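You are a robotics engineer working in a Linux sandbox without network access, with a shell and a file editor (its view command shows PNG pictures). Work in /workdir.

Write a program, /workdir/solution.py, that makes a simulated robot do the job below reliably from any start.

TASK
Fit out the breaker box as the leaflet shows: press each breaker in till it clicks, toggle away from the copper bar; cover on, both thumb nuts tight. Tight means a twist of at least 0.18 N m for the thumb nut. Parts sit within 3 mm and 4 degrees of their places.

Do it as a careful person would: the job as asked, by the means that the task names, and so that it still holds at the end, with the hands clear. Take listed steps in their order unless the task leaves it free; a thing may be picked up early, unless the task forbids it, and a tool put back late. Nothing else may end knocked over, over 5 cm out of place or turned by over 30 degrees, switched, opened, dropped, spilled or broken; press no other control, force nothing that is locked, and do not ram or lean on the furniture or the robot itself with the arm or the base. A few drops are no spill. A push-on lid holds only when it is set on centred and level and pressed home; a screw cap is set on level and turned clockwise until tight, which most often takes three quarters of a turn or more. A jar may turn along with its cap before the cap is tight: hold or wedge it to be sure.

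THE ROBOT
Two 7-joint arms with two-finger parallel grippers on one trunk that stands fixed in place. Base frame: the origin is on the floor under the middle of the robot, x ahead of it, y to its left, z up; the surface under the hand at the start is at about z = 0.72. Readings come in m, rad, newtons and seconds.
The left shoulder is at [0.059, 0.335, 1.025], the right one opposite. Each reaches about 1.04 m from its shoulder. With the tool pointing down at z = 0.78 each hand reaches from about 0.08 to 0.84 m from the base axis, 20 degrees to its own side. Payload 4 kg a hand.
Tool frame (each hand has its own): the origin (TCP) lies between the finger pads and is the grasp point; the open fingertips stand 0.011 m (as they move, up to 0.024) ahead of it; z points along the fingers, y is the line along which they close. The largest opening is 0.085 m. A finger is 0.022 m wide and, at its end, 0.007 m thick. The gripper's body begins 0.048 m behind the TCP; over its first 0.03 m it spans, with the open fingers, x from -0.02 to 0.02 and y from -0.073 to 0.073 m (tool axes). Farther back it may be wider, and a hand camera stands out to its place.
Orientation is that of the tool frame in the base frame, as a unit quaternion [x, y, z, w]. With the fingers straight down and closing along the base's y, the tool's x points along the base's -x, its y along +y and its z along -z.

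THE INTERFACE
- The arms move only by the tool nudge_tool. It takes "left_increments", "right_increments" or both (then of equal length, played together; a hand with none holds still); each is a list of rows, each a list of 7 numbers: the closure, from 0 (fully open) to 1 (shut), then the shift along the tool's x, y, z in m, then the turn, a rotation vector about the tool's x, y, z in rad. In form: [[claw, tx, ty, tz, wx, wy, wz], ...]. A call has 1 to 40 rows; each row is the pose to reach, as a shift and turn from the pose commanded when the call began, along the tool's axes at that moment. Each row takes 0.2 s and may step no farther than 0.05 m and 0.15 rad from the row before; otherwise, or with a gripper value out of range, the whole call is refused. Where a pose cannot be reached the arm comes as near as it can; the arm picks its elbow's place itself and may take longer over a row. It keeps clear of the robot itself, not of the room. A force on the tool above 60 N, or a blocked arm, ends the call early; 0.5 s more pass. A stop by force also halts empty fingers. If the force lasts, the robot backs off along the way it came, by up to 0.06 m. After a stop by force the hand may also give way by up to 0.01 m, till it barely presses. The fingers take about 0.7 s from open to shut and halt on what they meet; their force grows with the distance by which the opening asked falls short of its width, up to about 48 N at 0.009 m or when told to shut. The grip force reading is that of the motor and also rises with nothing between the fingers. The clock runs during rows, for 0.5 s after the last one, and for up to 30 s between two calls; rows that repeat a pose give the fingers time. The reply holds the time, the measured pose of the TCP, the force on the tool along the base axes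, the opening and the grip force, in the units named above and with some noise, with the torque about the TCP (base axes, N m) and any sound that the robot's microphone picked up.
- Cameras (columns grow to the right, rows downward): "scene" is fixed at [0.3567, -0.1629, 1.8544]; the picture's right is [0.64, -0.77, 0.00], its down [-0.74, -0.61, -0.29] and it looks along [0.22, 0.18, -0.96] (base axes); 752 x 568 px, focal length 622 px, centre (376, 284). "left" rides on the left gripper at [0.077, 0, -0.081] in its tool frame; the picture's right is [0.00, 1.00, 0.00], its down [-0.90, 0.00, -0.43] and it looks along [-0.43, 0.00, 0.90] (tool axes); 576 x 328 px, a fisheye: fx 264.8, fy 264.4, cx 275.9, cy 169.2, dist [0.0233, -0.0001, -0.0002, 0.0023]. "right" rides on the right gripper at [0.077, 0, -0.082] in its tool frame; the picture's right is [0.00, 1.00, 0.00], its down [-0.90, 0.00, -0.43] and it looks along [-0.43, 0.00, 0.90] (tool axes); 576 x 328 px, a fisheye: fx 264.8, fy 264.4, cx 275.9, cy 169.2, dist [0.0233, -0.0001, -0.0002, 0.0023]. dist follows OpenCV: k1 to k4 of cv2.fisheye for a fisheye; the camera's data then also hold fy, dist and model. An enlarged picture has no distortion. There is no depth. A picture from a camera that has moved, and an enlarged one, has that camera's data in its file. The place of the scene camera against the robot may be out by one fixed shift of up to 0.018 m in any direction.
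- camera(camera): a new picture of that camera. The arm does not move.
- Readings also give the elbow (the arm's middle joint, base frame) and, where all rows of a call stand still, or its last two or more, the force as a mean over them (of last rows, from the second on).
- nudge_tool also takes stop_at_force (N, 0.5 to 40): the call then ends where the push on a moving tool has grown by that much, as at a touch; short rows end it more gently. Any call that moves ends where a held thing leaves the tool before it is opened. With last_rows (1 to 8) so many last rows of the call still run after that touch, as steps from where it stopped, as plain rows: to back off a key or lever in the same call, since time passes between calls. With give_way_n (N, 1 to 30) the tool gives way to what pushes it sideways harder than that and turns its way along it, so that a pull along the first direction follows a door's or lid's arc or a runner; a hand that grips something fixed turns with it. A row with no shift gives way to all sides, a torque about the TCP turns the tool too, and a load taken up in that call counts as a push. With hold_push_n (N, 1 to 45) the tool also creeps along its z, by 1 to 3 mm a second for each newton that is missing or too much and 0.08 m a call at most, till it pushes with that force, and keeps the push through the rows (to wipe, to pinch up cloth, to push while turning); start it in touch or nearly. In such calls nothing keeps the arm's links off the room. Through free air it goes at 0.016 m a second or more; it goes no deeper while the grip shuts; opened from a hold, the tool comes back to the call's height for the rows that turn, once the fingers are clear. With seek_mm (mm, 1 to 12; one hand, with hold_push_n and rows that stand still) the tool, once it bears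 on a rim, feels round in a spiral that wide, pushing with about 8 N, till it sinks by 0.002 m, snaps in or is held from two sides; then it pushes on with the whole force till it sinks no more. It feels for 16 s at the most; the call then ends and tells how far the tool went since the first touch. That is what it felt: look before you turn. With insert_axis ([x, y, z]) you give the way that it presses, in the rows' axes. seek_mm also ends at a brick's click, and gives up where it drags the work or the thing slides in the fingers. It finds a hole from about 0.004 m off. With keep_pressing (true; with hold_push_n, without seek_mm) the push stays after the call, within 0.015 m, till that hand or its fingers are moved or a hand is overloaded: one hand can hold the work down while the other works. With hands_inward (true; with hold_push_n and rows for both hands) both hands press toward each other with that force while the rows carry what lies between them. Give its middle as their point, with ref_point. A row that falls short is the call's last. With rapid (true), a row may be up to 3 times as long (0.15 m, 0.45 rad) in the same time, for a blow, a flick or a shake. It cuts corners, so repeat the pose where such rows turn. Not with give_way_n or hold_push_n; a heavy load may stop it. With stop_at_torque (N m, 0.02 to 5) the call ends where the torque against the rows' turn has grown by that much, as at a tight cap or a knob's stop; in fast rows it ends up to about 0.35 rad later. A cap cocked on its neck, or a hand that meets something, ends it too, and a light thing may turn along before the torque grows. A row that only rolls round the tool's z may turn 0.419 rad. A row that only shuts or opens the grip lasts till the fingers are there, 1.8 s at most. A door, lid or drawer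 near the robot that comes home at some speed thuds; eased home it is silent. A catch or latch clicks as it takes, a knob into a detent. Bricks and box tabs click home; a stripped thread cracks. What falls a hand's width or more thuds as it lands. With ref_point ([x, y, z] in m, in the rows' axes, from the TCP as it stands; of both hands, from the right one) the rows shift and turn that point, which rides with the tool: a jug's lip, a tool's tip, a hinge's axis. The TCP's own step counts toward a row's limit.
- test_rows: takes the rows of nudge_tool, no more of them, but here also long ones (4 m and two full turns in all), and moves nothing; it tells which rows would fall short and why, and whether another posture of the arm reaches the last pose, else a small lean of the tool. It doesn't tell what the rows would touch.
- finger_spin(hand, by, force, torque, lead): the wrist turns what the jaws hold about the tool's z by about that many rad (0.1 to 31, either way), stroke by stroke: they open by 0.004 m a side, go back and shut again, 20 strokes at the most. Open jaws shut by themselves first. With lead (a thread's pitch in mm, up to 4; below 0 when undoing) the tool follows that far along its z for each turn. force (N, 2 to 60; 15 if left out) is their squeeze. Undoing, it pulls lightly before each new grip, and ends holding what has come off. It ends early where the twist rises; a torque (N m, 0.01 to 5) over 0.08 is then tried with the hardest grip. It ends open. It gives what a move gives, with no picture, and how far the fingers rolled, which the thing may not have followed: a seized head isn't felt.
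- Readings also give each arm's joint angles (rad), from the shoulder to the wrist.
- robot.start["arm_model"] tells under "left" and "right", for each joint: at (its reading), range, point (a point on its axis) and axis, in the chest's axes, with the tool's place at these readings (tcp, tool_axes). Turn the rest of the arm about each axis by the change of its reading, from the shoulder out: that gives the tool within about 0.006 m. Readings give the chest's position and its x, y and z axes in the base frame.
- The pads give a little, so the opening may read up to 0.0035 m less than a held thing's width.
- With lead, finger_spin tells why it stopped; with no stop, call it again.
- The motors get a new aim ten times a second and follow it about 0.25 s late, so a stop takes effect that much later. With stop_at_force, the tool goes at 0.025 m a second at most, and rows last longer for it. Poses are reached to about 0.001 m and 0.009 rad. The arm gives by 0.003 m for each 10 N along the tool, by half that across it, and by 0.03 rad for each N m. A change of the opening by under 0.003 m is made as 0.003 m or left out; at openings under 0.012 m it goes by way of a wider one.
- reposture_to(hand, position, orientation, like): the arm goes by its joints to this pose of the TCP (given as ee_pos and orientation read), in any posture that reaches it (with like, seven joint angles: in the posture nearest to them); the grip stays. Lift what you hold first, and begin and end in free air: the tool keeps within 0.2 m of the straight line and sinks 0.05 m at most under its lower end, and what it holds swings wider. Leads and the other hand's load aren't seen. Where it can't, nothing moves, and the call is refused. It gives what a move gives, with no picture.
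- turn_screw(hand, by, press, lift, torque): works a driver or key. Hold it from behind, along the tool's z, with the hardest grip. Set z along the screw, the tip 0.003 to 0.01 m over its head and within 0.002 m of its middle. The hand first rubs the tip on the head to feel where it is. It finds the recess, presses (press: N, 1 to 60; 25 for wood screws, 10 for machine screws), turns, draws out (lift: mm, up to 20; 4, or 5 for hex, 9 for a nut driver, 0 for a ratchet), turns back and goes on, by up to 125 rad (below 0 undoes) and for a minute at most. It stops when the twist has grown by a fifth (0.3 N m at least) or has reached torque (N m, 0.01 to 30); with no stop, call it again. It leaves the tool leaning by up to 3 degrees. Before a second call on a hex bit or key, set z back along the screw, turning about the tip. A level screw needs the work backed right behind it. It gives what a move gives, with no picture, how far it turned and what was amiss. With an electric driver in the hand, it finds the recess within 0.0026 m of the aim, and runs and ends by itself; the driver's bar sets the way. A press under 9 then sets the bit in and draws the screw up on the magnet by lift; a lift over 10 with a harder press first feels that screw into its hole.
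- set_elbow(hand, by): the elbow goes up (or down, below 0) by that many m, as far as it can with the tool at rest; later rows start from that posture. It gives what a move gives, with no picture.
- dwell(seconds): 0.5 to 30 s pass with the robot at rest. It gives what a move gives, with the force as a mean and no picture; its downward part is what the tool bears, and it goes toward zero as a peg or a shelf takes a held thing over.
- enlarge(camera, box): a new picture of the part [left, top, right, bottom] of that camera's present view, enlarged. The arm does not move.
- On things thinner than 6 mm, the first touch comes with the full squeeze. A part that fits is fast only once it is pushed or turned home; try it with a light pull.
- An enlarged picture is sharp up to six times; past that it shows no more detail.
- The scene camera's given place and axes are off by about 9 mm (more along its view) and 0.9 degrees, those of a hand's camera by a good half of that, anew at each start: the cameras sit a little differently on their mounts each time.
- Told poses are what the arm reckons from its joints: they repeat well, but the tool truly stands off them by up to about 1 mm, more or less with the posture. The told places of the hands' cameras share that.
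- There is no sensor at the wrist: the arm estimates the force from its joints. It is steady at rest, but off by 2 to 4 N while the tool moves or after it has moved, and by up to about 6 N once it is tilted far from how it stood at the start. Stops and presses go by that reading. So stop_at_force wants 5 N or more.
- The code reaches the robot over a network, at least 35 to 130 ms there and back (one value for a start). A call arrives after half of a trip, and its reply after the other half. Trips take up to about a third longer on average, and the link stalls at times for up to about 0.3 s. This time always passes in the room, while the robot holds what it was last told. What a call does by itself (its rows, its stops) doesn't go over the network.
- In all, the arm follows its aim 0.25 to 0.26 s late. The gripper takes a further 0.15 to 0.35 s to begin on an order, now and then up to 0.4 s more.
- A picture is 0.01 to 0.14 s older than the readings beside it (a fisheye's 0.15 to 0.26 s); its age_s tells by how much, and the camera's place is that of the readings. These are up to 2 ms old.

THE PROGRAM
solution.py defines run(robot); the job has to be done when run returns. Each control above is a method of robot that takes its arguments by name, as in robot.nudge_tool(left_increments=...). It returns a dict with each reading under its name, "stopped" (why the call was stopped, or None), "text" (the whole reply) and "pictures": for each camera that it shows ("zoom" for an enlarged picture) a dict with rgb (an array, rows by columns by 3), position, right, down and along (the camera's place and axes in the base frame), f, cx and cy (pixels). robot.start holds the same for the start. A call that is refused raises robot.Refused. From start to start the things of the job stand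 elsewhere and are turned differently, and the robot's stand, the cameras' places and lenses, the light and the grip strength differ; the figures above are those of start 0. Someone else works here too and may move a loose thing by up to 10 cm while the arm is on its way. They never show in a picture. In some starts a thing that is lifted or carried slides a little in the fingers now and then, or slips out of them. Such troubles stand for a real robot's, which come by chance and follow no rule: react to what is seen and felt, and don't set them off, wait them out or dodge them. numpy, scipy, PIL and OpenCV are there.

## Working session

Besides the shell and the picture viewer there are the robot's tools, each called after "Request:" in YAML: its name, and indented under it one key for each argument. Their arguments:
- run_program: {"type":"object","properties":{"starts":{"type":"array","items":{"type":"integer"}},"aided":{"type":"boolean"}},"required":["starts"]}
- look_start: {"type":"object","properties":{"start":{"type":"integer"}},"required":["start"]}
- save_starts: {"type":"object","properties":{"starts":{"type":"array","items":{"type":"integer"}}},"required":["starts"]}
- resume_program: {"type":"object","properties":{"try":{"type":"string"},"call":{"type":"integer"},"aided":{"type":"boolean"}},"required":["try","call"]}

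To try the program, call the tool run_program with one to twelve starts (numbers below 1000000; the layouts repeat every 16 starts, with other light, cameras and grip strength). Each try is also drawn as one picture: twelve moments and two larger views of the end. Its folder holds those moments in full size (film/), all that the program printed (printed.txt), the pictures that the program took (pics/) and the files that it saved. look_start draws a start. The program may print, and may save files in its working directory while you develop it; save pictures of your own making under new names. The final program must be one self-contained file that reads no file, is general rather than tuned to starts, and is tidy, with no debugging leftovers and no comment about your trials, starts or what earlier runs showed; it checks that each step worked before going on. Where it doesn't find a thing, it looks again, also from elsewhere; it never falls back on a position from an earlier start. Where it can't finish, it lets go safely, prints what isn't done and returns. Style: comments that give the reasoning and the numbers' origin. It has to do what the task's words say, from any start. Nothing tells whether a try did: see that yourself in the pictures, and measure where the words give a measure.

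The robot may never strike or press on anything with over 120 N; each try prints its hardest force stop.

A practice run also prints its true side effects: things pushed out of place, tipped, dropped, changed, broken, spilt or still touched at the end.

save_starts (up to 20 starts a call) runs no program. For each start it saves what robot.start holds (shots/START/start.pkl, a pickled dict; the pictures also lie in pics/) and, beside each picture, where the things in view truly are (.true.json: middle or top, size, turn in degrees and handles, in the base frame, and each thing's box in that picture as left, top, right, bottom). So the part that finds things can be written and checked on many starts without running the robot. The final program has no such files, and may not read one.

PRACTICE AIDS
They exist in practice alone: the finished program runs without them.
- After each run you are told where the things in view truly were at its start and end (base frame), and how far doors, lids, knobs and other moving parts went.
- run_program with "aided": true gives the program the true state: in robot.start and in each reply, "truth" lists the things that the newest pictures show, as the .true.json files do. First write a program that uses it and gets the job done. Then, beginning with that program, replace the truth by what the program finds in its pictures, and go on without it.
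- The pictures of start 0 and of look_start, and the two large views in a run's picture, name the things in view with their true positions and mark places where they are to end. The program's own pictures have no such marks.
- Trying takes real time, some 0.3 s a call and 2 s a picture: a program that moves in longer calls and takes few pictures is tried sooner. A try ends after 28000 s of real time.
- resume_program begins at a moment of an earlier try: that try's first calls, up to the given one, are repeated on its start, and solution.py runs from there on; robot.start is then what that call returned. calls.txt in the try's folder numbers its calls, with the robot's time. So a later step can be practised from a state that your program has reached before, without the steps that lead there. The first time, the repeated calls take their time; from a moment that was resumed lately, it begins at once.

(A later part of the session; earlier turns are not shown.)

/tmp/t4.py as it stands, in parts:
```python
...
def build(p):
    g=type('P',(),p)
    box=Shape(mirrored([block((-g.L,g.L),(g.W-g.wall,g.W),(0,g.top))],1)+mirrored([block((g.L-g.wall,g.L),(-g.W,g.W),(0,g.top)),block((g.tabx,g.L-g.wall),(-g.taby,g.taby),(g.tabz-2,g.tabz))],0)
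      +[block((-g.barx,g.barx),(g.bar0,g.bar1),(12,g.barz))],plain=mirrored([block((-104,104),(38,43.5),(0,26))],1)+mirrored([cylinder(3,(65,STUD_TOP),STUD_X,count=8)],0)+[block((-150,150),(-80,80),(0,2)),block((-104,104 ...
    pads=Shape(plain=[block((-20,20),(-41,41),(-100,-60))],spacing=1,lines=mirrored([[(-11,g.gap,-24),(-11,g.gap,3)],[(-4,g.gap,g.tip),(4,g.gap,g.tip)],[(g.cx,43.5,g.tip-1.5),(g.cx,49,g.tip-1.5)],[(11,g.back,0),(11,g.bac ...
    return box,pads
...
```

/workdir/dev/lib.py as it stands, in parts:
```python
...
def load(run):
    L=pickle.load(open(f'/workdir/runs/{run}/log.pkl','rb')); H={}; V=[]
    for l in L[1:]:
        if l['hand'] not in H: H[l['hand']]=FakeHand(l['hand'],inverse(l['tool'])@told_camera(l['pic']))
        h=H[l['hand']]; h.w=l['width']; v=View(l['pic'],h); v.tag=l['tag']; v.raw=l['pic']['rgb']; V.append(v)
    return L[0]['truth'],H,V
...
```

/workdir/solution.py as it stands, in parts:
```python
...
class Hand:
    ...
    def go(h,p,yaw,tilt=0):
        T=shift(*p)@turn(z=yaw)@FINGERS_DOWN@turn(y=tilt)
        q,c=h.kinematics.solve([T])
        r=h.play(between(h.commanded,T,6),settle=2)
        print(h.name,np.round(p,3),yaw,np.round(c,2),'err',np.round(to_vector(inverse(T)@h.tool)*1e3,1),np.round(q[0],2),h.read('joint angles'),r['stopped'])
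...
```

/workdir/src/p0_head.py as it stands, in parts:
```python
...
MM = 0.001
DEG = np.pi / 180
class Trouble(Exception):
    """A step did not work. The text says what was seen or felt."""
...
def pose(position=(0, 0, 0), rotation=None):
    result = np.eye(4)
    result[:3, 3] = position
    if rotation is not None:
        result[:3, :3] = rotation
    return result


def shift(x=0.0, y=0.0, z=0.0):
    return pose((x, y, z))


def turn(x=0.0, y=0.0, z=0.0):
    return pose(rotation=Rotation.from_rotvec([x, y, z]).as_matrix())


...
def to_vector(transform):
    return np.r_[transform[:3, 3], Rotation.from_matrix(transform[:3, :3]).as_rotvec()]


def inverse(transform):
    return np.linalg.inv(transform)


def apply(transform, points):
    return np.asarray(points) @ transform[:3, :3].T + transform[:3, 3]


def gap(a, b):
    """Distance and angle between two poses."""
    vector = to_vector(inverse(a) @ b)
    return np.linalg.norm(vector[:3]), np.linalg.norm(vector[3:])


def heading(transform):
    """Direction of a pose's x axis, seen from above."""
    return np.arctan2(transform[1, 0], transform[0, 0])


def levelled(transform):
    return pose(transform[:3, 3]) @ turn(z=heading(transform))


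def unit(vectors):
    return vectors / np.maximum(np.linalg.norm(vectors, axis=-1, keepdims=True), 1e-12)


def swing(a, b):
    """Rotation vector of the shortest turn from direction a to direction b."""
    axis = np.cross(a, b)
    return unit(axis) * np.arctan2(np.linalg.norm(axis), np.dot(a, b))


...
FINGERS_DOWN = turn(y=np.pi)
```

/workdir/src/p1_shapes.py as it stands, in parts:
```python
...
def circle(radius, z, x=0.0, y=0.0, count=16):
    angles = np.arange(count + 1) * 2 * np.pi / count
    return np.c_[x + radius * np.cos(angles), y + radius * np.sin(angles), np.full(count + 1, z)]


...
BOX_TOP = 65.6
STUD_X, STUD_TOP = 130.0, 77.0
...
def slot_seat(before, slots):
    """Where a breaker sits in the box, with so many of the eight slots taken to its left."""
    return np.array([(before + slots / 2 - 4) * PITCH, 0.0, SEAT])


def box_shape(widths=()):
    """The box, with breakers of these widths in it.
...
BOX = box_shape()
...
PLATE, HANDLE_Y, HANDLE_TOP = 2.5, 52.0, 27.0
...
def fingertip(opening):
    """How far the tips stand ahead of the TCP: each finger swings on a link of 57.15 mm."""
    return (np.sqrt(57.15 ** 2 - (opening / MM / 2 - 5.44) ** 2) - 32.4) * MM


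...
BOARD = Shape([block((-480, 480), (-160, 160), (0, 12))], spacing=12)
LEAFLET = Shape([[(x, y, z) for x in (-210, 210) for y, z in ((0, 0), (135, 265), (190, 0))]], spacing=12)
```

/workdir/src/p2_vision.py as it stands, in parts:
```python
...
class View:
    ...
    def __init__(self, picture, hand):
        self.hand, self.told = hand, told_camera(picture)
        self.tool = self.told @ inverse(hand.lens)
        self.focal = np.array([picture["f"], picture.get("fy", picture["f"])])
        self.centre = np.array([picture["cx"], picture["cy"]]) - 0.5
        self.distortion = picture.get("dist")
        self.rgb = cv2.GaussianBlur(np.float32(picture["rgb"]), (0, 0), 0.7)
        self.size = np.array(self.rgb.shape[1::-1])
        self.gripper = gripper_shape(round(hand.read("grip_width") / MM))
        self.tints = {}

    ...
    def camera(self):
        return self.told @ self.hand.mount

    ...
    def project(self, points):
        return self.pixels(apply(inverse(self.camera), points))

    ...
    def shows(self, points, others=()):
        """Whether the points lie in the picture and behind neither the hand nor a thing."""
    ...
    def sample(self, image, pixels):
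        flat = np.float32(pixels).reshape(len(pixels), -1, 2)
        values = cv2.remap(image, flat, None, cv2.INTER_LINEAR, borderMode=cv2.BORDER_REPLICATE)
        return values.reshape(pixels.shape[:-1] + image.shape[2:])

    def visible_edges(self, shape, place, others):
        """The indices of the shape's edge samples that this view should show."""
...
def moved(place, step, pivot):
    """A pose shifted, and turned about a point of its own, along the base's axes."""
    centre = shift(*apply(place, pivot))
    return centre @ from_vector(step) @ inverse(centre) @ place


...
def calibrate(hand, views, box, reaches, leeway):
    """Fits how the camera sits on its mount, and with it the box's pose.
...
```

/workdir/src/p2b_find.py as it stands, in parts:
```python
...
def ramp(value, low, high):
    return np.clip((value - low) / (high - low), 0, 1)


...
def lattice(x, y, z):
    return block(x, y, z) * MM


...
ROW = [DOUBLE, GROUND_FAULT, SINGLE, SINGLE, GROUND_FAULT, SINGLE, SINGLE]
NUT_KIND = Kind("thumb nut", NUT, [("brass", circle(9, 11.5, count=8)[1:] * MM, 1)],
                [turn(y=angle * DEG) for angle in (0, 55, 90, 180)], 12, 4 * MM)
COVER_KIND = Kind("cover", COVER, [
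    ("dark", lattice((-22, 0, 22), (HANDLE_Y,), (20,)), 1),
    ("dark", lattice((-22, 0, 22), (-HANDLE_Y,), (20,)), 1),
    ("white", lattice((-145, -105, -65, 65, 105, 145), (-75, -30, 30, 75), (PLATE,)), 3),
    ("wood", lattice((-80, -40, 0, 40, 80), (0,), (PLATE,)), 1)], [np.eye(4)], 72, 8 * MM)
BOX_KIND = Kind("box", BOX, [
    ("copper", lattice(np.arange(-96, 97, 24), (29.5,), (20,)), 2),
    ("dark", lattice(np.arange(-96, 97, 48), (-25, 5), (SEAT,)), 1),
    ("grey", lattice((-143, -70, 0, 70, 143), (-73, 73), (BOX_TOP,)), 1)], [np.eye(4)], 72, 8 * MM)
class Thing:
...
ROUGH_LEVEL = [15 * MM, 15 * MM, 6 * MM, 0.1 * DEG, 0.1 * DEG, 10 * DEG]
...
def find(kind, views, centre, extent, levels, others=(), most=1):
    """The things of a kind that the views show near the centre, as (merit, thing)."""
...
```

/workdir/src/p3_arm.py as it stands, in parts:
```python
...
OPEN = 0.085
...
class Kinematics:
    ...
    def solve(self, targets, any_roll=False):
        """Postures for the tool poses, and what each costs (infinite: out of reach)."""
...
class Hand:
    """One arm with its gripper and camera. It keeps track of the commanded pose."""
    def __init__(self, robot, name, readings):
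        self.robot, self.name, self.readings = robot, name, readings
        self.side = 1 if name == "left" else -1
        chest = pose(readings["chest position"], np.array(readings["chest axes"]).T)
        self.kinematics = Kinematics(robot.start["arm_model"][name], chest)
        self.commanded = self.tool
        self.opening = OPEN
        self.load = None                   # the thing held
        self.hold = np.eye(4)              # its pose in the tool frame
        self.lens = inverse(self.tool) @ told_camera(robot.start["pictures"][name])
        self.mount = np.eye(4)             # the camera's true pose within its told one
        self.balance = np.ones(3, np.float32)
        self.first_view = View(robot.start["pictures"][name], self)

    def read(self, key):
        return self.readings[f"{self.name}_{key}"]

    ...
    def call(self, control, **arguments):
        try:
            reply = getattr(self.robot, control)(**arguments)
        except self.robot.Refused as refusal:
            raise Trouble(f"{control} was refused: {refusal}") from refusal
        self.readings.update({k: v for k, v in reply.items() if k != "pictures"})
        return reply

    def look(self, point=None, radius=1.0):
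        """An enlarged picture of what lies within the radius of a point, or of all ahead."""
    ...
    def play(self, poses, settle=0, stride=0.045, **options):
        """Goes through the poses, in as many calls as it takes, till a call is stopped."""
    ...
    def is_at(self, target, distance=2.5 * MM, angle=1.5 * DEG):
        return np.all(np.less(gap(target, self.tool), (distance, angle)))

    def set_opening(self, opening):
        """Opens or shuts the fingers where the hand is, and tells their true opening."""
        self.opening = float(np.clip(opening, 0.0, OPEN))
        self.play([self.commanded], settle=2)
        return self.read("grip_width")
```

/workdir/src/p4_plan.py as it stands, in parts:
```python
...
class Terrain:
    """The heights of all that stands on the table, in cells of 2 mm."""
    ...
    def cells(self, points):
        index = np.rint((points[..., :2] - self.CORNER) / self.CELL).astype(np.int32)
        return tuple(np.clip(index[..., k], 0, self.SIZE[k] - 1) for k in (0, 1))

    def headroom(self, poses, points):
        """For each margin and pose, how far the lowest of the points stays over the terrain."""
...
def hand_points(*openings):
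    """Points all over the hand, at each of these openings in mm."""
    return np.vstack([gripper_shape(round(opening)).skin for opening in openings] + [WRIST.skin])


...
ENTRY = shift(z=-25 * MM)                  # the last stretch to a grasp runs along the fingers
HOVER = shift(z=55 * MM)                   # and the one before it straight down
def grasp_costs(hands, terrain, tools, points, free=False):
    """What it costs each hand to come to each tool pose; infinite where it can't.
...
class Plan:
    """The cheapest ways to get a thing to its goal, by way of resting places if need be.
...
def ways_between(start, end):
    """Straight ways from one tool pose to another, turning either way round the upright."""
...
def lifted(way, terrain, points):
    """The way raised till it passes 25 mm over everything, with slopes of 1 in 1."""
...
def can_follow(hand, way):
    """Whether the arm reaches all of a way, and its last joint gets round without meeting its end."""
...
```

```bash
cd /workdir; cat > src/p5_bench.py <<'E'


# ---------------------------------------------------------------------------- the bench

# How far a thing may be off where it was last seen, and where it is taken to lie flat.
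SLIGHT = [3 * MM] * 3 + [4 * DEG] * 3
FLAT = [3 * MM, 3 * MM, 1 * MM, 0.05 * DEG, 0.05 * DEG, 3 * DEG]
FINE = (5, 4, 3, 2, 1.5, 1, 1)
SURE = 0.42                                # true fits rate 0.55 to 0.95, false ones under 0.35


class Bench:
    """What is known of the things on the table, and the moves and looks that keep it true."""

    def __init__(self, robot):
        readings = {key: value for key, value in robot.start.items() if key != "pictures"}
        self.hands = [Hand(robot, name, readings) for name in ("left", "right")]
        self.table = 0.72                  # as told, till the box has been measured
        self.box = self.board = None
        self.fixed, self.loose = [], []
        self.wanted = [*ROW, COVER_KIND, NUT_KIND, NUT_KIND]

    def things(self, but=None):
        return [thing for thing in self.fixed + self.loose if thing is not but]

    def screens(self, but=None):
        """The things that may hide another."""
        held = [hand.load for hand in self.hands if hand.load]
        return [thing for thing in self.things() + held if thing not in (but, self.board)]

    def terrain(self, but=None):
        return Terrain(self.things(but), self.table)

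    # ------------------------------------------------------------------ moving

    @staticmethod
    def berth(hand):
        """Where a hand waits, out of the other's way."""
        return shift(0.38, 0.47 * hand.side, 1.02) @ turn(z=hand.side * np.pi / 2) @ FINGERS_DOWN

    def travel(self, hand, target):
        for other in self.hands:
            if other is not hand and gap(other.tool, self.berth(other))[0] > 0.03:
                self.move(other, self.berth(other))
        self.move(hand, target)

    def move(self, hand, target):
        """Takes a hand over everything to a pose in free air."""
        for attempt in range(3):
            way = self.way(hand, target)
            if way is not None:
                if way[0, 2, 3] > hand.commanded[2, 3] + 8 * MM:
                    hand.play([way[0]])    # a call of its own, so that the corner isn't cut
                reply = hand.play([*way[1:], target], settle=1, stride=0.035 if hand.load else 0.045)
                self.mind_load(hand, reply)
                if not reply["stopped"] and not hand.is_at(target):
                    hand.commanded = hand.tool
                    hand.play([target], settle=1)
                if hand.is_at(target):
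                    return
            if attempt < 2:
                self.unwind(hand)
        raise Trouble(f"the {hand.name} hand does not get to {target[:3, 3].round(2)}")

    def way(self, hand, target):
        terrain, points = self.terrain(), hand_points(round(hand.read("grip_width") / MM), OPEN / MM)
        if hand.load:
            points = np.vstack([points, apply(hand.hold, hand.load.shape.skin)])
        # Where the straight way leaves the arm's reach, it is bent toward the middle of that.
        for bend, way in product((0, 0.5, 1), list(ways_between(hand.commanded, target))):
            bent = way.copy()
            pull = bend * np.sin(np.linspace(0, np.pi, len(way)))[:, None]
            bent[:, :2, 3] += pull * ([0.48, 0.22 * hand.side] - way[:, :2, 3])
            bent = lifted(bent, terrain, points)
            if can_follow(hand, bent):
                return bent
        return None

    def unwind(self, hand):
        """Brings an arm back to an easy posture, high over the near side of the table."""
        high = shift(z=max(1.0 - hand.tool[2, 3], 0)) @ hand.tool
        hand.commanded = hand.tool
        hand.play([high])
        high[:2, 3] = 0.45, 0.3 * hand.side
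        hand.play([high])
        target = pose((0.45, 0.3 * hand.side, 1.05), self.berth(hand)[:3, :3])
        reply = hand.call("reposture_to", hand=hand.name, position=target[:3, 3].tolist(),
                          orientation=Rotation.from_matrix(target[:3, :3]).as_quat().tolist(),
                          like=hand.kinematics.solve([target])[0][0].tolist())
        hand.commanded = hand.tool
        self.mind_load(hand, reply)

    def mind_load(self, hand, reply):
        """Keeps the held thing's pose up to date, and notices when the fingers have shut on nothing."""
        if hand.load:
            hand.load.pose = hand.tool @ hand.hold
            if hand.read("grip_width") < 6 * MM or "left the" in (reply["stopped"] or ""):
                thing, hand.load = hand.load, None
                raise Trouble(f"the {thing.kind.name} slipped out of the {hand.name} hand", thing.middle)

    # ------------------------------------------------------------------ looking

    def look_at(self, point, distance, radius=1.0, hands=None, earlier=(), slant=0.0):
        """Takes a picture of a point from a pose that is easy to get to.

        The line of sight slants from the upright by about the given angle, and differs
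        from those of the earlier views. The point lies 10 degrees over the camera's axis,
        well clear of the fingers.
        """
        sight, terrain, options = np.array([0, -np.sin(10 * DEG), np.cos(10 * DEG)]), self.terrain(), []
        for hand in hands or [hand for hand in self.hands if not hand.load]:
            ahead = apply(hand.lens, distance * sight)
            tools = np.array([shift(*point) @ turn(z=yaw) @ FINGERS_DOWN @ turn(roll * DEG, pitch * DEG) @ shift(*-ahead)
                              for yaw in np.arange(12) * 30 * DEG
                              for roll, pitch in product((-25, -12, 0, 12, 25), (-15, 0, 15))])
            lines = (tools @ hand.lens)[:, :3, :3] @ sight
            costs = hand.kinematics.solve(tools)[1] + 4 * np.abs(np.arccos(-lines[:, 2].clip(-1, 1)) - slant)
            costs += [2 * length + 0.4 * angle for length, angle in (gap(hand.commanded, tool) for tool in tools)]
            for view in earlier:
                costs += 6 * ramp(lines @ unit(point - view.camera[:3, 3]), np.cos(35 * DEG), 1)
            costs[terrain.headroom(tools, hand_points(OPEN / MM))[-1] < 15 * MM] = np.inf
            options.append((costs.min(), hand, tools[costs.argmin()]))
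        cost, hand, tool = min(options, key=lambda option: option[0])
        if not np.isfinite(cost):
            return []
        hand.opening = OPEN
        self.travel(hand, tool)
        return [hand.look(point, radius)]

    def find_box(self):
        """Finds the box, and sets both cameras right by it."""
        for hand in self.hands:
            if hand.read("grip_width") < OPEN - 1 * MM:
                hand.set_opening(OPEN)
            views, trials = [hand.look()], []
            for x, y in product((-6 * MM, 0, 6 * MM), repeat=2):
                hand.mount = shift(x, y)
                trials.append((calibrate(hand, views, None, (6, 6, 4, 2, 1, 1), [1] * 6)[1], hand.mount))
            hand.mount = max(trials, key=lambda trial: trial[0])[1]
        views = [hand.first_view for hand in self.hands]
        for y in (None, 0.0, 0.25, -0.25, 0.45, -0.45):
            if y is not None:
                views = self.look_at(np.array([0.58, y, self.table]), 0.36)
            found = find(BOX_KIND, views, (0.6, 0), (0.3, 0.6), [self.table + 12 * MM]) if views else []
            if found and found[0][0] > 0.5:
                break
        else:
            raise Trouble("the box is nowhere to be seen")
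        self.box = found[0][1]
        self.fixed = [self.box]
        for hand in self.hands[::-1]:
            self.tune_camera(hand)
        self.table = self.box.pose[2, 3] - 12 * MM

    def tune_camera(self, hand):
        """Looks at the box with the hand turned three ways, for the camera's mount and colour cast."""
        for _ in range(3):
            views = []
            for yaw in hand.side * np.array([0, 80, 150]) * DEG:
                # Drawn toward the hand's own side, the nearest of these poses that it reaches.
                centre = turn(z=yaw)[:3, 0] * -0.02 + self.box.middle * [1, 1, 0] + [0, 0, self.table + 0.24]
                tools = [shift(*centre + back * np.array([-1, 0.6 * hand.side, 0])) @ turn(z=yaw) @ FINGERS_DOWN
                         for back in np.arange(0, 0.16, 0.02)]
                reached = np.flatnonzero(np.isfinite(hand.kinematics.solve(tools)[1]))
                if len(reached):
                    self.travel(hand, tools[reached[0]])
                    views.append(hand.look())
            mount = hand.mount
            found = find(BOX_KIND, views[-1:], self.box.middle, (0.14, 0.14), [self.box.pose[2, 3]])
            start = levelled(found[0][1].pose if found else self.box.pose)
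            place, support = calibrate(hand, views, start, (6, 5, 3, 2, 1.5, 1.5, 1.5),
                                       [0.01, 0.01, 0.01, 1e-5, 1e-5, 0.05])
            self.box.pose = place
            if min(fit(BOX, place, [view], FLAT, (1.5,))[1] for view in views) > 0.6:
                break
            hand.mount = mount             # the views disagree: the box may have been moved between them
        else:
            raise Trouble(f"the {hand.name} camera's pictures of the box don't agree")
        # The box's tabs are a neutral grey.
        tabs = apply(place, lattice((-142, -120, 120, 142), (-9, 9), (BOX_TOP,)))
        grey = np.median(np.vstack([view.sample(view.rgb, view.project(tabs))[view.shows(tabs)]
                                    for view in views]), axis=0)
        hand.balance = np.float32(grey.mean() / grey)

    def sweep(self, again=0):
        """Pictures of the whole board and the table round it; with again, from other sides."""
        frame, views = (self.board or self.box).pose, []
        for along in np.arange(0.45, -0.5, -0.13) * (1 if self.hands[1].tool[1, 3] > -0.3 else -1):
            for across in ((0.03,), (-0.12, 0.14), (0.14, -0.12))[min(again, 2)]:
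                point = apply(frame, (along, across, 0))
                hand = self.hands[int(point[1] < 0)]
                views += self.look_at(point, 0.33 - 0.03 * again, hands=[hand], slant=15 * DEG * (again > 1))
        return views

    def find_fixtures(self, views):
        """The board and the leaflet, looked for first where they are in the kit."""
        for shape, offset in ((BOARD, (40, 45, -12)), (LEAFLET, (40, 210, -12))):
            best, guess = (0, None), self.box.pose @ shift(*np.array(offset) * MM)
            for x, y in sorted(product(np.arange(-4, 5) * 0.03, repeat=2), key=np.linalg.norm):
                place, support = fit(shape, guess @ shift(x, y), views, [0.02, 0.02, 1e-4, 1e-4, 1e-4, 0.03],
                                     (18, 10, 5, 3, 2), self.screens())
                best = max(best, (support, place), key=lambda pair: pair[0])
                if support > 0.4:
                    break
            self.fixed.append(Thing(None, best[1], shape))
            self.board = self.board or self.fixed[-1]

    def missing(self, kind):
        held = [hand.load for hand in self.hands if hand.load]
        return self.wanted.count(kind) - sum(thing.kind is kind for thing in self.loose + held)

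    def take_stock(self, near=None):
        """Makes sure that every part is known: looks round a point, then over all the table."""
        for round_ in range(0 if near is not None else 1, 4):
            if round_ == 0:
                views = self.look_at(np.r_[near[:2], self.table], 0.33)
                views += self.look_at(np.r_[near[:2], self.table], 0.3, earlier=views, slant=20 * DEG)
            else:
                views = self.sweep(round_ - 1)
            if self.board is None:
                self.find_fixtures(views)
            if views:
                self.update(views)
            if not any(self.missing(kind) for kind in self.wanted):
                return

    def update(self, views):
        """Checks the known things against the views, and looks in them for those missing."""
        self.check_box(views)
        for thing in list(self.loose):
            if self.in_sight(thing, views) and not self.confirm(thing, views):
                self.loose.remove(thing)
        eyes = np.array([view.camera[:2, 3] for view in views])
        centre, extent = (eyes.min(axis=0) + eyes.max(axis=0)) / 2, np.ptp(eyes, axis=0) / 2 + 0.3
        for kind in dict.fromkeys(self.wanted):
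            if self.missing(kind):
                levels = [self.table + (20 if kind is COVER_KIND else 7) * MM]
                found = find(kind, views, centre, extent, levels, self.screens(), self.missing(kind))
                self.loose += [thing for value, thing in found if value > SURE]

    def in_sight(self, thing, views):
        corners = apply(thing.pose, thing.shape.corners)
        return any(view.shows(corners, self.screens(thing)).mean() > 0.7 for view in views)

    def confirm(self, thing, views):
        """Fits a thing anew, if it is still about where it was."""
        others = self.screens(thing)
        value, place = merit(thing.kind, thing.pose, views, SLIGHT, FINE, others)
        if value < SURE:
            return False
        # A thing that lies flat on the table or on the board is fitted better as such.
        for rest in thing.kind.rests:
            level = turn(*swing(place[:3, :3] @ rest[2, :3], (0, 0, 1)))
            if gap(level, np.eye(4))[1] < 3.5 * DEG:
                flat = moved(place, to_vector(level), thing.shape.middle)
                low = apply(flat, thing.shape.corners)[:, 2].min()
                floor = min((self.table, self.table + 12 * MM), key=lambda z: abs(z - low))
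                flat = shift(z=(floor - low) * (abs(floor - low) < 3 * MM)) @ flat
                flat_value, flat = merit(thing.kind, flat, views, FLAT, (2, 1.5, 1), others)
                place = flat if flat_value > value - 0.06 else place
        thing.pose = place
        return True

    def check_box(self, views):
        """Fits the box anew where the views show enough of it, and tells whether they do."""
        box, others = self.box, self.screens(self.box)
        if max(len(view.visible_edges(box.shape, box.pose, others)) for view in views) < 60:
            return False
        place, support = fit(box.shape, box.pose, views, FLAT, (3, 2, 1.5, 1, 1), others)
        if support < 0.5:
            for x, y in sorted(product(np.arange(-7, 8) * 0.015, repeat=2), key=np.linalg.norm):
                place, support = fit(box.shape, box.pose @ shift(x, y), views[-3:], ROUGH_LEVEL,
                                     (12, 8, 5, 3, 2, 1.5), others)
                if support > 0.7:
                    break
            else:
                return False
        box.pose = levelled(place)
        return True
E
cat > src/p6_job.py <<'E'


# ---------------------------------------------------------------------------- the job

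class Job(Bench):
    """The steps of the leaflet."""

    def __init__(self, robot):
        super().__init__(robot)
        self.widths = []                   # of the breakers that are in
        self.failed = {}                   # grasps that went wrong, by thing

    def prepare(self):
        self.find_box()
        self.take_stock()

    def insist(self, step, *arguments):
        """Does a step; after trouble it frees the hands, looks again and starts over."""
        for attempts_left in range(7, -1, -1):
            try:
                return step(*arguments)
            except Trouble as trouble:
                print(f"{trouble.args[0].capitalize()}.")
                if not attempts_left:
                    raise
                place = trouble.args[1] if len(trouble.args) > 1 else None
            try:
                self.free_hands()
                self.take_stock(place)
            except Trouble as trouble:
                print(f"{trouble.args[0].capitalize()}.")

    def free_hands(self):
        for hand in self.hands:
            if hand.tool[2, 3] < self.table + 0.2:
                hand.commanded = hand.tool
                self.mind_load(hand, hand.play([shift(z=self.table + 0.2 - hand.tool[2, 3]) @ hand.tool]))
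            if hand.load:
                self.check_hold(hand)
                self.set_aside(hand, self.resting_places(hand.load.kind), 0)

    # ------------------------------------------------------------------ fetching

    def resting_places(self, kind, but=None):
        """Poses on the bare table in front of the board, where both hands reach."""
        terrain, places = self.terrain(but), []
        radius = kind.shape.radius + 10 * MM
        around = np.vstack([circle(radius * share, 0, count=24) for share in (0.2, 0.5, 0.75, 1)])
        spots = [apply(self.board.pose, (along, -0.16 - max(radius, 0.1), 0)) for along in np.arange(-6, 7) * 0.06]
        spots = [spot for spot in sorted(spots, key=lambda spot: abs(spot[1]))
                 if terrain.widened[-1][terrain.cells(spot + around)].max() < self.table + 1 * MM]
        # Upright, or on a side from which it can be stood up.
        rests = [kind.rests[0], kind.rests[2]] if kind is NUT_KIND else kind.rests[:3]
        for spot, rest, yaw in product(spots[:6:2], rests, np.arange(8) * 45 * DEG):
            places.append(shift(spot[0], spot[1], self.table) @ turn(z=yaw)
                          @ shift(*-apply(rest, kind.shape.middle)[:2]) @ rest)
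        return np.array(places).reshape(-1, 4, 4)

    def fetch(self, kind, seat, lift):
        """Gets a part into a hand, held as it goes in, and that high over its seat in the box."""
        plan = None
        for _ in range(12):
            hand = next((hand for hand in self.hands if hand.load), None)
            goal = self.box.pose @ seat
            if hand is None:
                plan = self.pick_best(kind, goal)
            elif self.held_right(hand, goal):
                self.travel(hand, shift(z=lift) @ goal @ inverse(hand.hold))
                self.aim(hand)
                if self.held_right(hand, self.box.pose @ seat) and gap(goal, self.box.pose @ seat)[0] < 8 * MM:
                    return hand
            else:
                self.set_aside(hand, plan.places[1:], plan.value[1:])
        raise Trouble(f"the {kind.name} would not be held the right way")

    def pick_best(self, kind, goal):
        """Picks up the part of a kind that is easiest to get to the goal."""
        if not any(thing.kind is kind for thing in self.loose):
            raise Trouble(f"no {kind.name} is to be seen")
        plan, options = Plan(self.hands, self.terrain(), kind, goal, self.resting_places(kind)), []
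        for thing in self.loose:
            if thing.kind is kind:
                self.straighten(thing)
                costs = plan.costs(self.terrain(thing), thing.pose[None])[:, :, 0] + plan.onward
                for hand, grasp in self.failed.get(thing, []):
                    costs[self.hands.index(hand), plan.grasps.index(grasp)] += 3
                h, g = np.unravel_index(costs.argmin(), costs.shape)
                options.append((costs.min(), self.hands[h], thing, plan.grasps[g]))
        cost, hand, thing, grasp = min(options, key=lambda option: option[0])
        if np.isfinite(cost):
            self.pick(hand, thing, grasp)
        else:
            self.make_room(thing)
        return plan

    def straighten(self, thing):
        """Of the poses that look alike, takes the one that the grasps are made for."""
        if thing.kind is COVER_KIND and thing.pose[:3, 0] @ self.box.pose[:3, 0] < 0:
            thing.pose = thing.pose @ turn(z=np.pi)
        if thing.kind is NUT_KIND and abs(thing.pose[2, 2]) < 0.99:
            thing.pose = thing.pose @ turn(z=np.arctan2(thing.pose[2, 1], thing.pose[2, 0]))

    def make_room(self, blocked):
        """Sets aside the nearest neighbour that can be taken."""
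        for thing in sorted(self.loose, key=lambda thing: np.linalg.norm(thing.middle - blocked.middle)):
            if thing is not blocked and np.linalg.norm(thing.middle - blocked.middle) < 0.16:
                places = self.resting_places(thing.kind)
                plan = Plan(self.hands, self.terrain(), thing.kind, self.box.pose, places)
                costs = (plan.costs(self.terrain(thing), thing.pose[None])[:, :, 0]
                         + plan.costs(self.terrain(), places).min(axis=2, initial=np.inf))
                if np.isfinite(costs.min()):
                    h, g = np.unravel_index(costs.argmin(), costs.shape)
                    if self.pick(self.hands[h], thing, plan.grasps[g]):
                        self.set_aside(self.hands[h], places, 0)
                    return
        raise Trouble(f"no hand gets at the {blocked.kind.name}", blocked.middle)

    def pick(self, hand, thing, grasp):
        """Takes a thing, unless a last look shows that it isn't where the plan had it."""
        planned, hand.opening = thing.pose, OPEN
        self.travel(hand, HOVER @ planned @ grasp.tool @ ENTRY)
        views = [hand.look(thing.middle, thing.shape.radius + 25 * MM)]
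        if not self.confirm(thing, views):
            self.loose.remove(thing)
            self.take_stock(thing.middle)
            return False
        if np.any(np.greater(gap(planned, thing.pose), (6 * MM, 8 * DEG))):
            return False
        tool = thing.pose @ grasp.tool
        hand.commanded, hand.opening = views[0].tool, grasp.opening * MM
        hand.play([shift(z=30 * MM) @ tool @ ENTRY], settle=3)
        hand.play([tool @ ENTRY, tool], settle=1, stop_at_force=8)
        self.failed.setdefault(thing, []).append((hand, grasp))
        if not hand.is_at(tool):
            hand.play([tool @ ENTRY])
            raise Trouble(f"the fingers met something on their way to the {thing.kind.name}", thing.middle)
        width = hand.set_opening(0)
        if abs(width - grasp.width * MM) > 4 * MM:
            hand.set_opening(grasp.opening * MM)
            hand.play([tool @ ENTRY])
            raise Trouble(f"the grip on the {thing.kind.name} is {width / MM:.0f} mm wide", thing.middle)
        del self.failed[thing]
        self.loose.remove(thing)
        hand.load, hand.hold, hand.grasp = thing, inverse(grasp.tool), grasp
        self.mind_load(hand, hand.play([shift(z=45 * MM) @ tool], settle=2, stride=0.012))
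        self.check_hold(hand)
        return True

    def check_hold(self, hand, view=None):
        """Measures how the held thing sits in the fingers; it may have slid or swung between the pads."""
        thing = hand.load
        view = view or hand.look(apply(hand.tool @ hand.hold, thing.shape.middle), thing.shape.radius + 15 * MM)
        leeway = [4 * MM, 0.3 * MM, 4 * MM, (3 if thing.kind is COVER_KIND else 0.4) * DEG, 8 * DEG, 0.4 * DEG]
        pads, best = shift(z=fingertip(hand.grasp.width * MM) - 8 * MM), (0, None)
        for angle, x, z in sorted(product((0, -12, 12, -25, 25, -45, 45), (0, -7, 7), (0, 7)), key=np.linalg.norm):
            guess = view.tool @ pads @ shift(x * MM, 0, z * MM) @ turn(y=angle * DEG) @ inverse(pads) @ hand.hold
            rated = merit(thing.kind, guess, [view], leeway, (4, 3, 2, 1, 0.7, 0.7), (), view.tool[:3, :3])
            # A later guess has to be clearly better, as a slide is rare.
            if rated[0] > best[0] + 0.05:
                best = rated
            if best[0] > 0.7:
                break
        if best[0] > 0.3:
            hand.hold, thing.pose = inverse(view.tool) @ best[1], best[1]

    def held_right(self, hand, goal):
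        """Whether the hand holds its load as it has to go in, and reaches the goal with it."""
        slide = to_vector(hand.hold @ hand.grasp.tool)
        sideways, lean = (10 * MM, 10 * DEG) if hand.load.kind is COVER_KIND else (2 * MM, 4 * DEG)
        tool = goal @ inverse(hand.hold)
        if hand.load.kind is NUT_KIND:
            tool = goal @ inverse(hand.hold)
        return (hand.grasp.final and abs(slide[0]) < sideways and slide[2] < 4 * MM and abs(slide[4]) < lean
                and np.isfinite(hand.kinematics.solve([tool, HOVER @ tool])[1]).all())

    def set_aside(self, hand, places, values):
        """Sets the held thing down at the best of the places, and lets go."""
        thing, terrain, grasp = hand.load, self.terrain(), hand.grasp
        for _ in range(4):
            hold = hand.hold
            costs = values + grasp_costs([hand], terrain, places @ inverse(hold), hand_points(grasp.width, grasp.opening))[0]
            if not np.isfinite(costs.min(initial=np.inf)):
                raise Trouble(f"there is no place to set the {thing.kind.name} down")
            place = places[costs.argmin()]
            self.travel(hand, shift(z=30 * MM) @ place @ inverse(hold))
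            self.check_hold(hand)
            if gap(hold, hand.hold)[1] < 3 * DEG:
                break
        tool, hand.commanded = place @ inverse(hand.hold), hand.tool
        self.mind_load(hand, hand.play([shift(z=12 * MM) @ tool]))
        self.mind_load(hand, hand.play([shift(z=-0.7 * MM) @ tool], settle=1, stop_at_force=6))
        if hand.tool[2, 3] > tool[2, 3] + 5 * MM:
            raise Trouble(f"something lies where the {thing.kind.name} was to stand", place[:3, 3])
        self.let_go(hand)
        thing.pose = place
        self.loose.append(thing)

    def let_go(self, hand):
        hand.set_opening(hand.grasp.opening * MM)
        hand.load, hand.commanded = None, hand.tool
        entry = hand.commanded @ ENTRY
        hand.play([entry, entry, HOVER @ entry], stride=0.02)

    def aim(self, hand):
        """Measures the held part and the box in one picture, so that the arm's own errors drop out."""
        view = hand.look()
        hand.commanded = view.tool
        self.check_hold(hand, view)
        self.check_box([view])

    def lower(self, hand, place, force=6):
        """Moves the held part to a pose till it touches, and tells how high over that it ended."""
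        self.mind_load(hand, hand.play([place @ inverse(hand.hold)], settle=1, stop_at_force=force))
        return hand.load.pose[2, 3] - place[2, 3]

    # ------------------------------------------------------------------ the steps

    def fit_breaker(self, kind):
        seat = shift(*slot_seat(sum(self.widths), kind.slots) * MM)
        hand = self.fetch(kind, seat, 85 * MM)
        # It comes down 2.5 mm clear of its neighbour, to just over the 5.5 mm high dividers.
        clear = shift(2.5 * MM * bool(self.widths))
        hand.play([self.box.pose @ seat @ clear @ shift(z=80 * MM) @ inverse(hand.hold)])
        if self.lower(hand, self.box.pose @ seat @ clear @ shift(z=16 * MM), 8) > 3 * MM:
            raise Trouble(f"the {kind.name} met something over its slot", self.box.middle)
        for aside in (0, 1.2, -1.2):
            self.aim(hand)
            goal = self.box.pose @ seat @ shift(aside * MM)
            self.lower(hand, shift(z=10 * MM) @ goal, 10)
            if self.lower(hand, shift(z=-1 * MM) @ goal) < 4.5 * MM:
                break
            self.lower(hand, shift(z=16 * MM) @ goal @ clear, 20)
        else:
            raise Trouble(f"the {kind.name} does not go down into its slot", self.box.middle)
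        clicked = False
        for push in (14, 22, 30, 38, 45):
            reply = hand.play([hand.commanded], settle=7, hold_push_n=push)
            if "snap" in reply["text"]:
                clicked = True
                break
        hand.play([hand.commanded], settle=9, hold_push_n=2)
        if not clicked:
            raise Trouble(f"the {kind.name} did not click in", self.box.middle)
        self.let_go(hand)
        self.wanted.remove(kind)
        self.widths.append(kind.slots)
        self.box.shape = box_shape(self.widths)

    def put_cover_on(self):
        seat = shift(z=BOX_TOP * MM)
        self.check_box(self.look_at(self.box.middle, 0.28))
        hand = self.fetch(COVER_KIND, seat, 32 * MM)
        for x, y in ((0, 0), (0, 1.2), (0, -1.2), (1.2, 0), (-1.2, 0)):
            goal = self.box.pose @ seat @ shift(x * MM, y * MM)
            self.lower(hand, shift(z=16 * MM) @ goal, 10)
            if self.lower(hand, shift(z=-1.5 * MM) @ goal) < 3.5 * MM:
                break
        else:
            raise Trouble("the cover does not go down over the studs", self.box.middle)
        cover = hand.load
        self.let_go(hand)
        cover.pose = self.box.pose @ seat
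        self.fixed.append(cover)
        self.wanted.remove(COVER_KIND)

    def screw_nut_on(self, side):
        seat = shift(side * STUD_X * MM, 0, STUD_TOP * MM)
        hand = self.fetch(NUT_KIND, seat, 25 * MM)
        goal = self.box.pose @ seat
        self.lower(hand, shift(z=8 * MM) @ goal, 10)
        self.lower(hand, shift(z=-4 * MM) @ goal)
        for _ in range(8):
            reply = hand.call("finger_spin", hand=hand.name, by=31, lead=1.0, torque=0.35)
            if reply["stopped"]:
                break
        hand.commanded, hand.opening = hand.tool, hand.read("grip_width")
        nut = hand.load
        self.let_go(hand)
        nut.pose = self.box.pose @ shift(side * STUD_X * MM, 0, (BOX_TOP + PLATE) * MM)
        self.fixed.append(nut)
        self.wanted.remove(NUT_KIND)


def run(robot):
    job = Job(robot)
    try:
        job.prepare()
        for kind in ROW:
            job.insist(job.fit_breaker, kind)
        job.insist(job.put_cover_on)
        for side in (-1, 1):
            job.insist(job.screw_nut_on, side)
    except Trouble as trouble:
        print("Not done:", trouble.args[0], [kind.name for kind in job.wanted])
    for hand in job.hands:
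        job.move(hand, job.berth(hand))
E
cat > dev/hooks.py <<'E'


# ======== development hooks (not part of the final program)
import pickle, time, sys, traceback
np.set_printoptions(precision=1, suppress=True, linewidth=200)
_LOG, _TXT = [], open('log.txt', 'w')
_S = {'job': None, 'rd': {}}
def _say(*a):
    print(f"{_S['rd'].get('time_s', 0):7.1f}", *a, file=_TXT, flush=True)
def _v(T): 
    v = to_vector(T); return np.r_[v[:3] * 1e3, v[3:] / DEG]
_call = Hand.call
def _call2(self, control, **kw):
    _S['rd'] = self.readings
    r = _call(self, control, **kw)
    _S['n'] = _S.get('n', 0) + 1
    if control == 'enlarge':
        job = _S['job']; pic = dict(r['pictures']['zoom'])
        pic['jpg'] = cv2.imencode('.png', pic.pop('rgb'))[1]
        who = [f.name for f in traceback.extract_stack()[-6:-1]]
        _LOG.append(dict(pic=pic, hand=self.name, lens=self.lens, mount=self.mount, balance=self.balance, width=self.read('grip_width'), who=who, n=_S['n'],
                         hold=self.hold, load=self.load and self.load.kind.name, truth=r.get('truth'), widths=list(job.widths),
                         things=[(t.kind.name if t.kind else ('board' if t.shape is BOARD else 'leaflet'), t.pose) for t in job.things()]))
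        _say(f"#{_S['n']} pic {len(_LOG)-1}", self.name[0], who[-2], who[-3])
    else:
        opts = {k: v for k, v in kw.items() if 'increments' not in k and k not in ('hand', 'position', 'orientation', 'like')}
        if opts or r.get('stopped') or r.get('heard') or control != 'nudge_tool':
            extra = {k: r[k] for k in ('heard', 'fingers rolled', 'strokes') if k in r}
            _say(f"#{_S['n']}", control[:6], self.name[0], opts, 'p', self.tool[:3, 3] * 1e3, 'F', np.array(self.read('wrist_force')), 'w', round(self.read('grip_width') * 1e3, 1), extra or '', r.get('stopped') or '')
    return r
Hand.call = _call2
def _wrap(cls, name, before=None, after=None):
    f = getattr(cls, name)
    def g(self, *a, **k):
        s = before(self, *a, **k) if before else None
        try: r = f(self, *a, **k)
        except Trouble as t:
            if not getattr(t, 'said', 0): _say('TROUBLE in', name, t.args); t.said = 1
            raise
        if after: after(self, s, r, *a, **k)
        return r
    setattr(cls, name, g)
_merit = merit
def merit(*a, **k):
    r = _merit(*a, **k); _S.setdefault('m', []).append(round(float(r[0]), 2)); return r
_fit = fit
def fit(*a, **k):
    r = _fit(*a, **k); _S.setdefault('f', []).append(round(float(r[1]), 2)); return r
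def _clr(): _S['m'] = []; _S['f'] = []
def _tilt(T): return round(float(np.degrees(np.arccos(np.clip(T[2, 2], -1, 1)))))
_wrap(Job, 'pick', lambda s, h, t, g: _say('PICK', h.name, t.kind.name, t.middle * 1e3, 'tilt', _tilt(t.pose), 'width', g.width, 'final', g.final, 'fwd', g.tool[:3, 2], 'tooltilt', 180 - _tilt(t.pose @ g.tool)))
_wrap(Job, 'confirm', lambda s, t, v: (_clr(), t.pose)[1], lambda s, p, r, t, v: _say(' confirm', t.kind.name, r, _S['m'], _v(inverse(p) @ t.pose)))
_wrap(Job, 'check_hold', lambda s, h, v=None: _clr(), lambda s, p, r, h, v=None: _say(' hold', _S['m'][0], max(_S['m']), len(_S['m']), _v(h.hold @ h.grasp.tool)))
_wrap(Job, 'check_box', lambda s, v: (_clr(), s.box.pose)[1], lambda s, p, r, v: _say(' box', r, _S['f'][:1], len(_S['f']), _v(inverse(p) @ s.box.pose)[[0, 1, 2, 5]]))
_wrap(Job, 'tune_camera', lambda s, h: _clr(), lambda s, p, r, h: _say('TUNE', h.name, _v(h.mount), _S['f'][-3:], s.box.pose[:3, 3] * 1e3, round(heading(s.box.pose) / DEG, 2), h.balance.round(2).tolist()))
_wrap(Job, 'find_fixtures', lambda s, v: _clr(), lambda s, p, r, v: _say('FIXTURES', _S['f'][:6], len(_S['f']), [_v(inverse(s.box.pose) @ t.pose)[[0, 1, 5]] for t in s.fixed[1:]]))
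_wrap(Job, 'update', None, lambda s, p, r, v: _say('STOCK', [(t.kind.name[:3], (t.middle * 1e3).round().astype(int).tolist(), _tilt(t.pose)) for t in s.loose], 'missing', [k.name for k in set(s.wanted) if s.missing(k)]))
_wrap(Job, 'unwind', lambda s, h: _say('UNWIND', h.name, h.tool[:3, 3] * 1e3, h.read('joint angles')))
_wrap(Job, 'lower', None, lambda s, p, r, h, place, *a, **k: _say(' lower ->', round(r * 1e3, 1), 'in box', _v(inverse(s.box.pose) @ h.load.pose)))
for _n in ('set_aside', 'fit_breaker', 'put_cover_on', 'screw_nut_on', 'make_room', 'take_stock', 'free_hands'):
    _wrap(Job, _n, lambda s, *a, _n=_n, **k: _say(_n.upper(), round(time.process_time(), 1)))
_wrap(Job, 'move'); _wrap(Job, 'fetch')
_init = Job.__init__
def _init2(self, robot): _S['job'] = self; _init(self, robot)
Job.__init__ = _init2
_run = run
def run(robot):
    try: _run(robot)
    except Exception: _say(traceback.format_exc()); raise
    finally:
        _say('END cpu', time.process_time()); pickle.dump(_LOG, open('log.pkl', 'wb'))
E
cat > build.sh <<'E'
#!/bin/bash
# build.sh dev|final [extra files]
cd /workdir
cat src/p0_head.py src/p1_shapes.py src/p2_vision.py src/p2b_find.py src/p3_arm.py src/p4_plan.py src/p5_bench.py src/p6_job.py > solution.py
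if [ "$1" = dev ]; then shift; cat "$@" dev/hooks.py </dev/null >> solution.py; fi
python3 -m py_compile solution.py && wc -l solution.py; rm -rf __pycache__
E
chmod +x build.sh
python3 - <<'E'
p='/workdir/src/p3_arm.py'; s=open(p).read()
s=s.replace("""        self.hold = np.eye(4)              # its pose in the tool frame
""","""        self.grasp = None                  # how it was taken
        self.hold = np.eye(4)              # its pose in the tool frame
""")
open(p,'w').write(s)
E
./build.sh dev; grep -h "left the\|leaves" -r runs/*/calls.txt runs/*/printed.txt | head -3
```

```text
1663 solution.py
```

Request:
run_program:
  starts: [0]
  aided: true

```text
start 0: the program crashed; ended at 1238 s after 673 calls; force stops 0; side effects: panel nut b is still touched; picture: runs/009_start0/film.png
truly, at the start (base frame, m): breaker cover middle [0.595, -0.41, 0.753], turned -90.0 degrees; double breaker middle [0.626, 0.138, 0.757], turned -20.0 degrees; ground-fault breaker middle [0.463, 0.212, 0.741], turned -180.0 degrees; single breaker middle [0.745, 0.368, 0.744], turned 79.0 degrees; single breaker middle [0.477, 0.316, 0.744], turned -180.0 degrees; ground-fault breaker middle [0.771, 0.129, 0.744], turned 164.0 degrees; single breaker middle [0.628, 0.386, 0.741], turned 90.0 degrees; single breaker middle [0.821, 0.196, 0.74], turned 0.0 degrees; thumb nut middle [0.729, -0.378, 0.74], turned -161.0 degrees; thumb nut middle [0.745, -0.248, 0.74], turned 116.0 degrees; breaker box middle [0.595, -0.07, 0.771], turned -90.0 degrees; breaker box kit board middle [0.64, -0.11, 0.73], turned -90.0 degrees
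truly, at the end (base frame, m): breaker cover middle [0.596, -0.069, 0.811], turned -90.0 degrees; double breaker middle [0.595, 0.007, 0.782], turned -90.0 degrees; ground-fault breaker middle [0.595, -0.031, 0.782], turned -90.0 degrees; single breaker middle [0.596, -0.133, 0.782], turned -90.0 degrees; single breaker middle [0.595, -0.057, 0.782], turned -90.0 degrees; ground-fault breaker middle [0.596, -0.108, 0.782], turned -90.0 degrees; single breaker middle [0.595, -0.082, 0.782], turned -90.0 degrees; single breaker middle [0.596, -0.158, 0.782], turned -90.0 degrees; thumb nut middle [0.372, 0.125, 0.728], turned -90.0 degrees; thumb nut middle [0.374, 0.066, 0.729], turned 78.0 degrees; breaker box middle [0.595, -0.07, 0.771], turned -90.0 degrees; breaker box kit board middle [0.64, -0.11, 0.73], turned -90.0 degrees
Something lies where the single breaker was to stand.
The single breaker slipped out of the left hand.
No single breaker is to be seen.
The thumb nut slipped out of the right hand.
Something lies where the thumb nut was to stand.
Something lies where the thumb nut was to stand.
Traceback (most recent call last):
  File "solution.py", line 1660, in run
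    try: _run(robot)
         ~~~~^^^^^^^
  File "solution.py", line 1588, in run
    job.insist(job.screw_nut_on, side)
    ~~~~~~~~~~^^^^^^^^^^^^^^^^^^^^^^^^
  File "solution.py", line 1317, in insist
    return step(*arguments)
  File "solution.py", line 1628, in g
    try: r = f(self, *a, **k)
             ~^^^^^^^^^^^^^^^
  File "solution.py", line 1564, in screw_nut_on
    hand = self.fetch(NUT_KIND, seat, 25 * MM)
  File "solution.py", line 1628, in g
    try: r = f(self, *a, **k)
             ~^^^^^^^^^^^^^^^
  File "solution.py", line 1369, in fetch
    self.set_aside(hand, plan.places[1:], plan.value[1:])
                         ^^^^^^^^^^^
AttributeError: 'NoneType' object has no attribute 'places'
```

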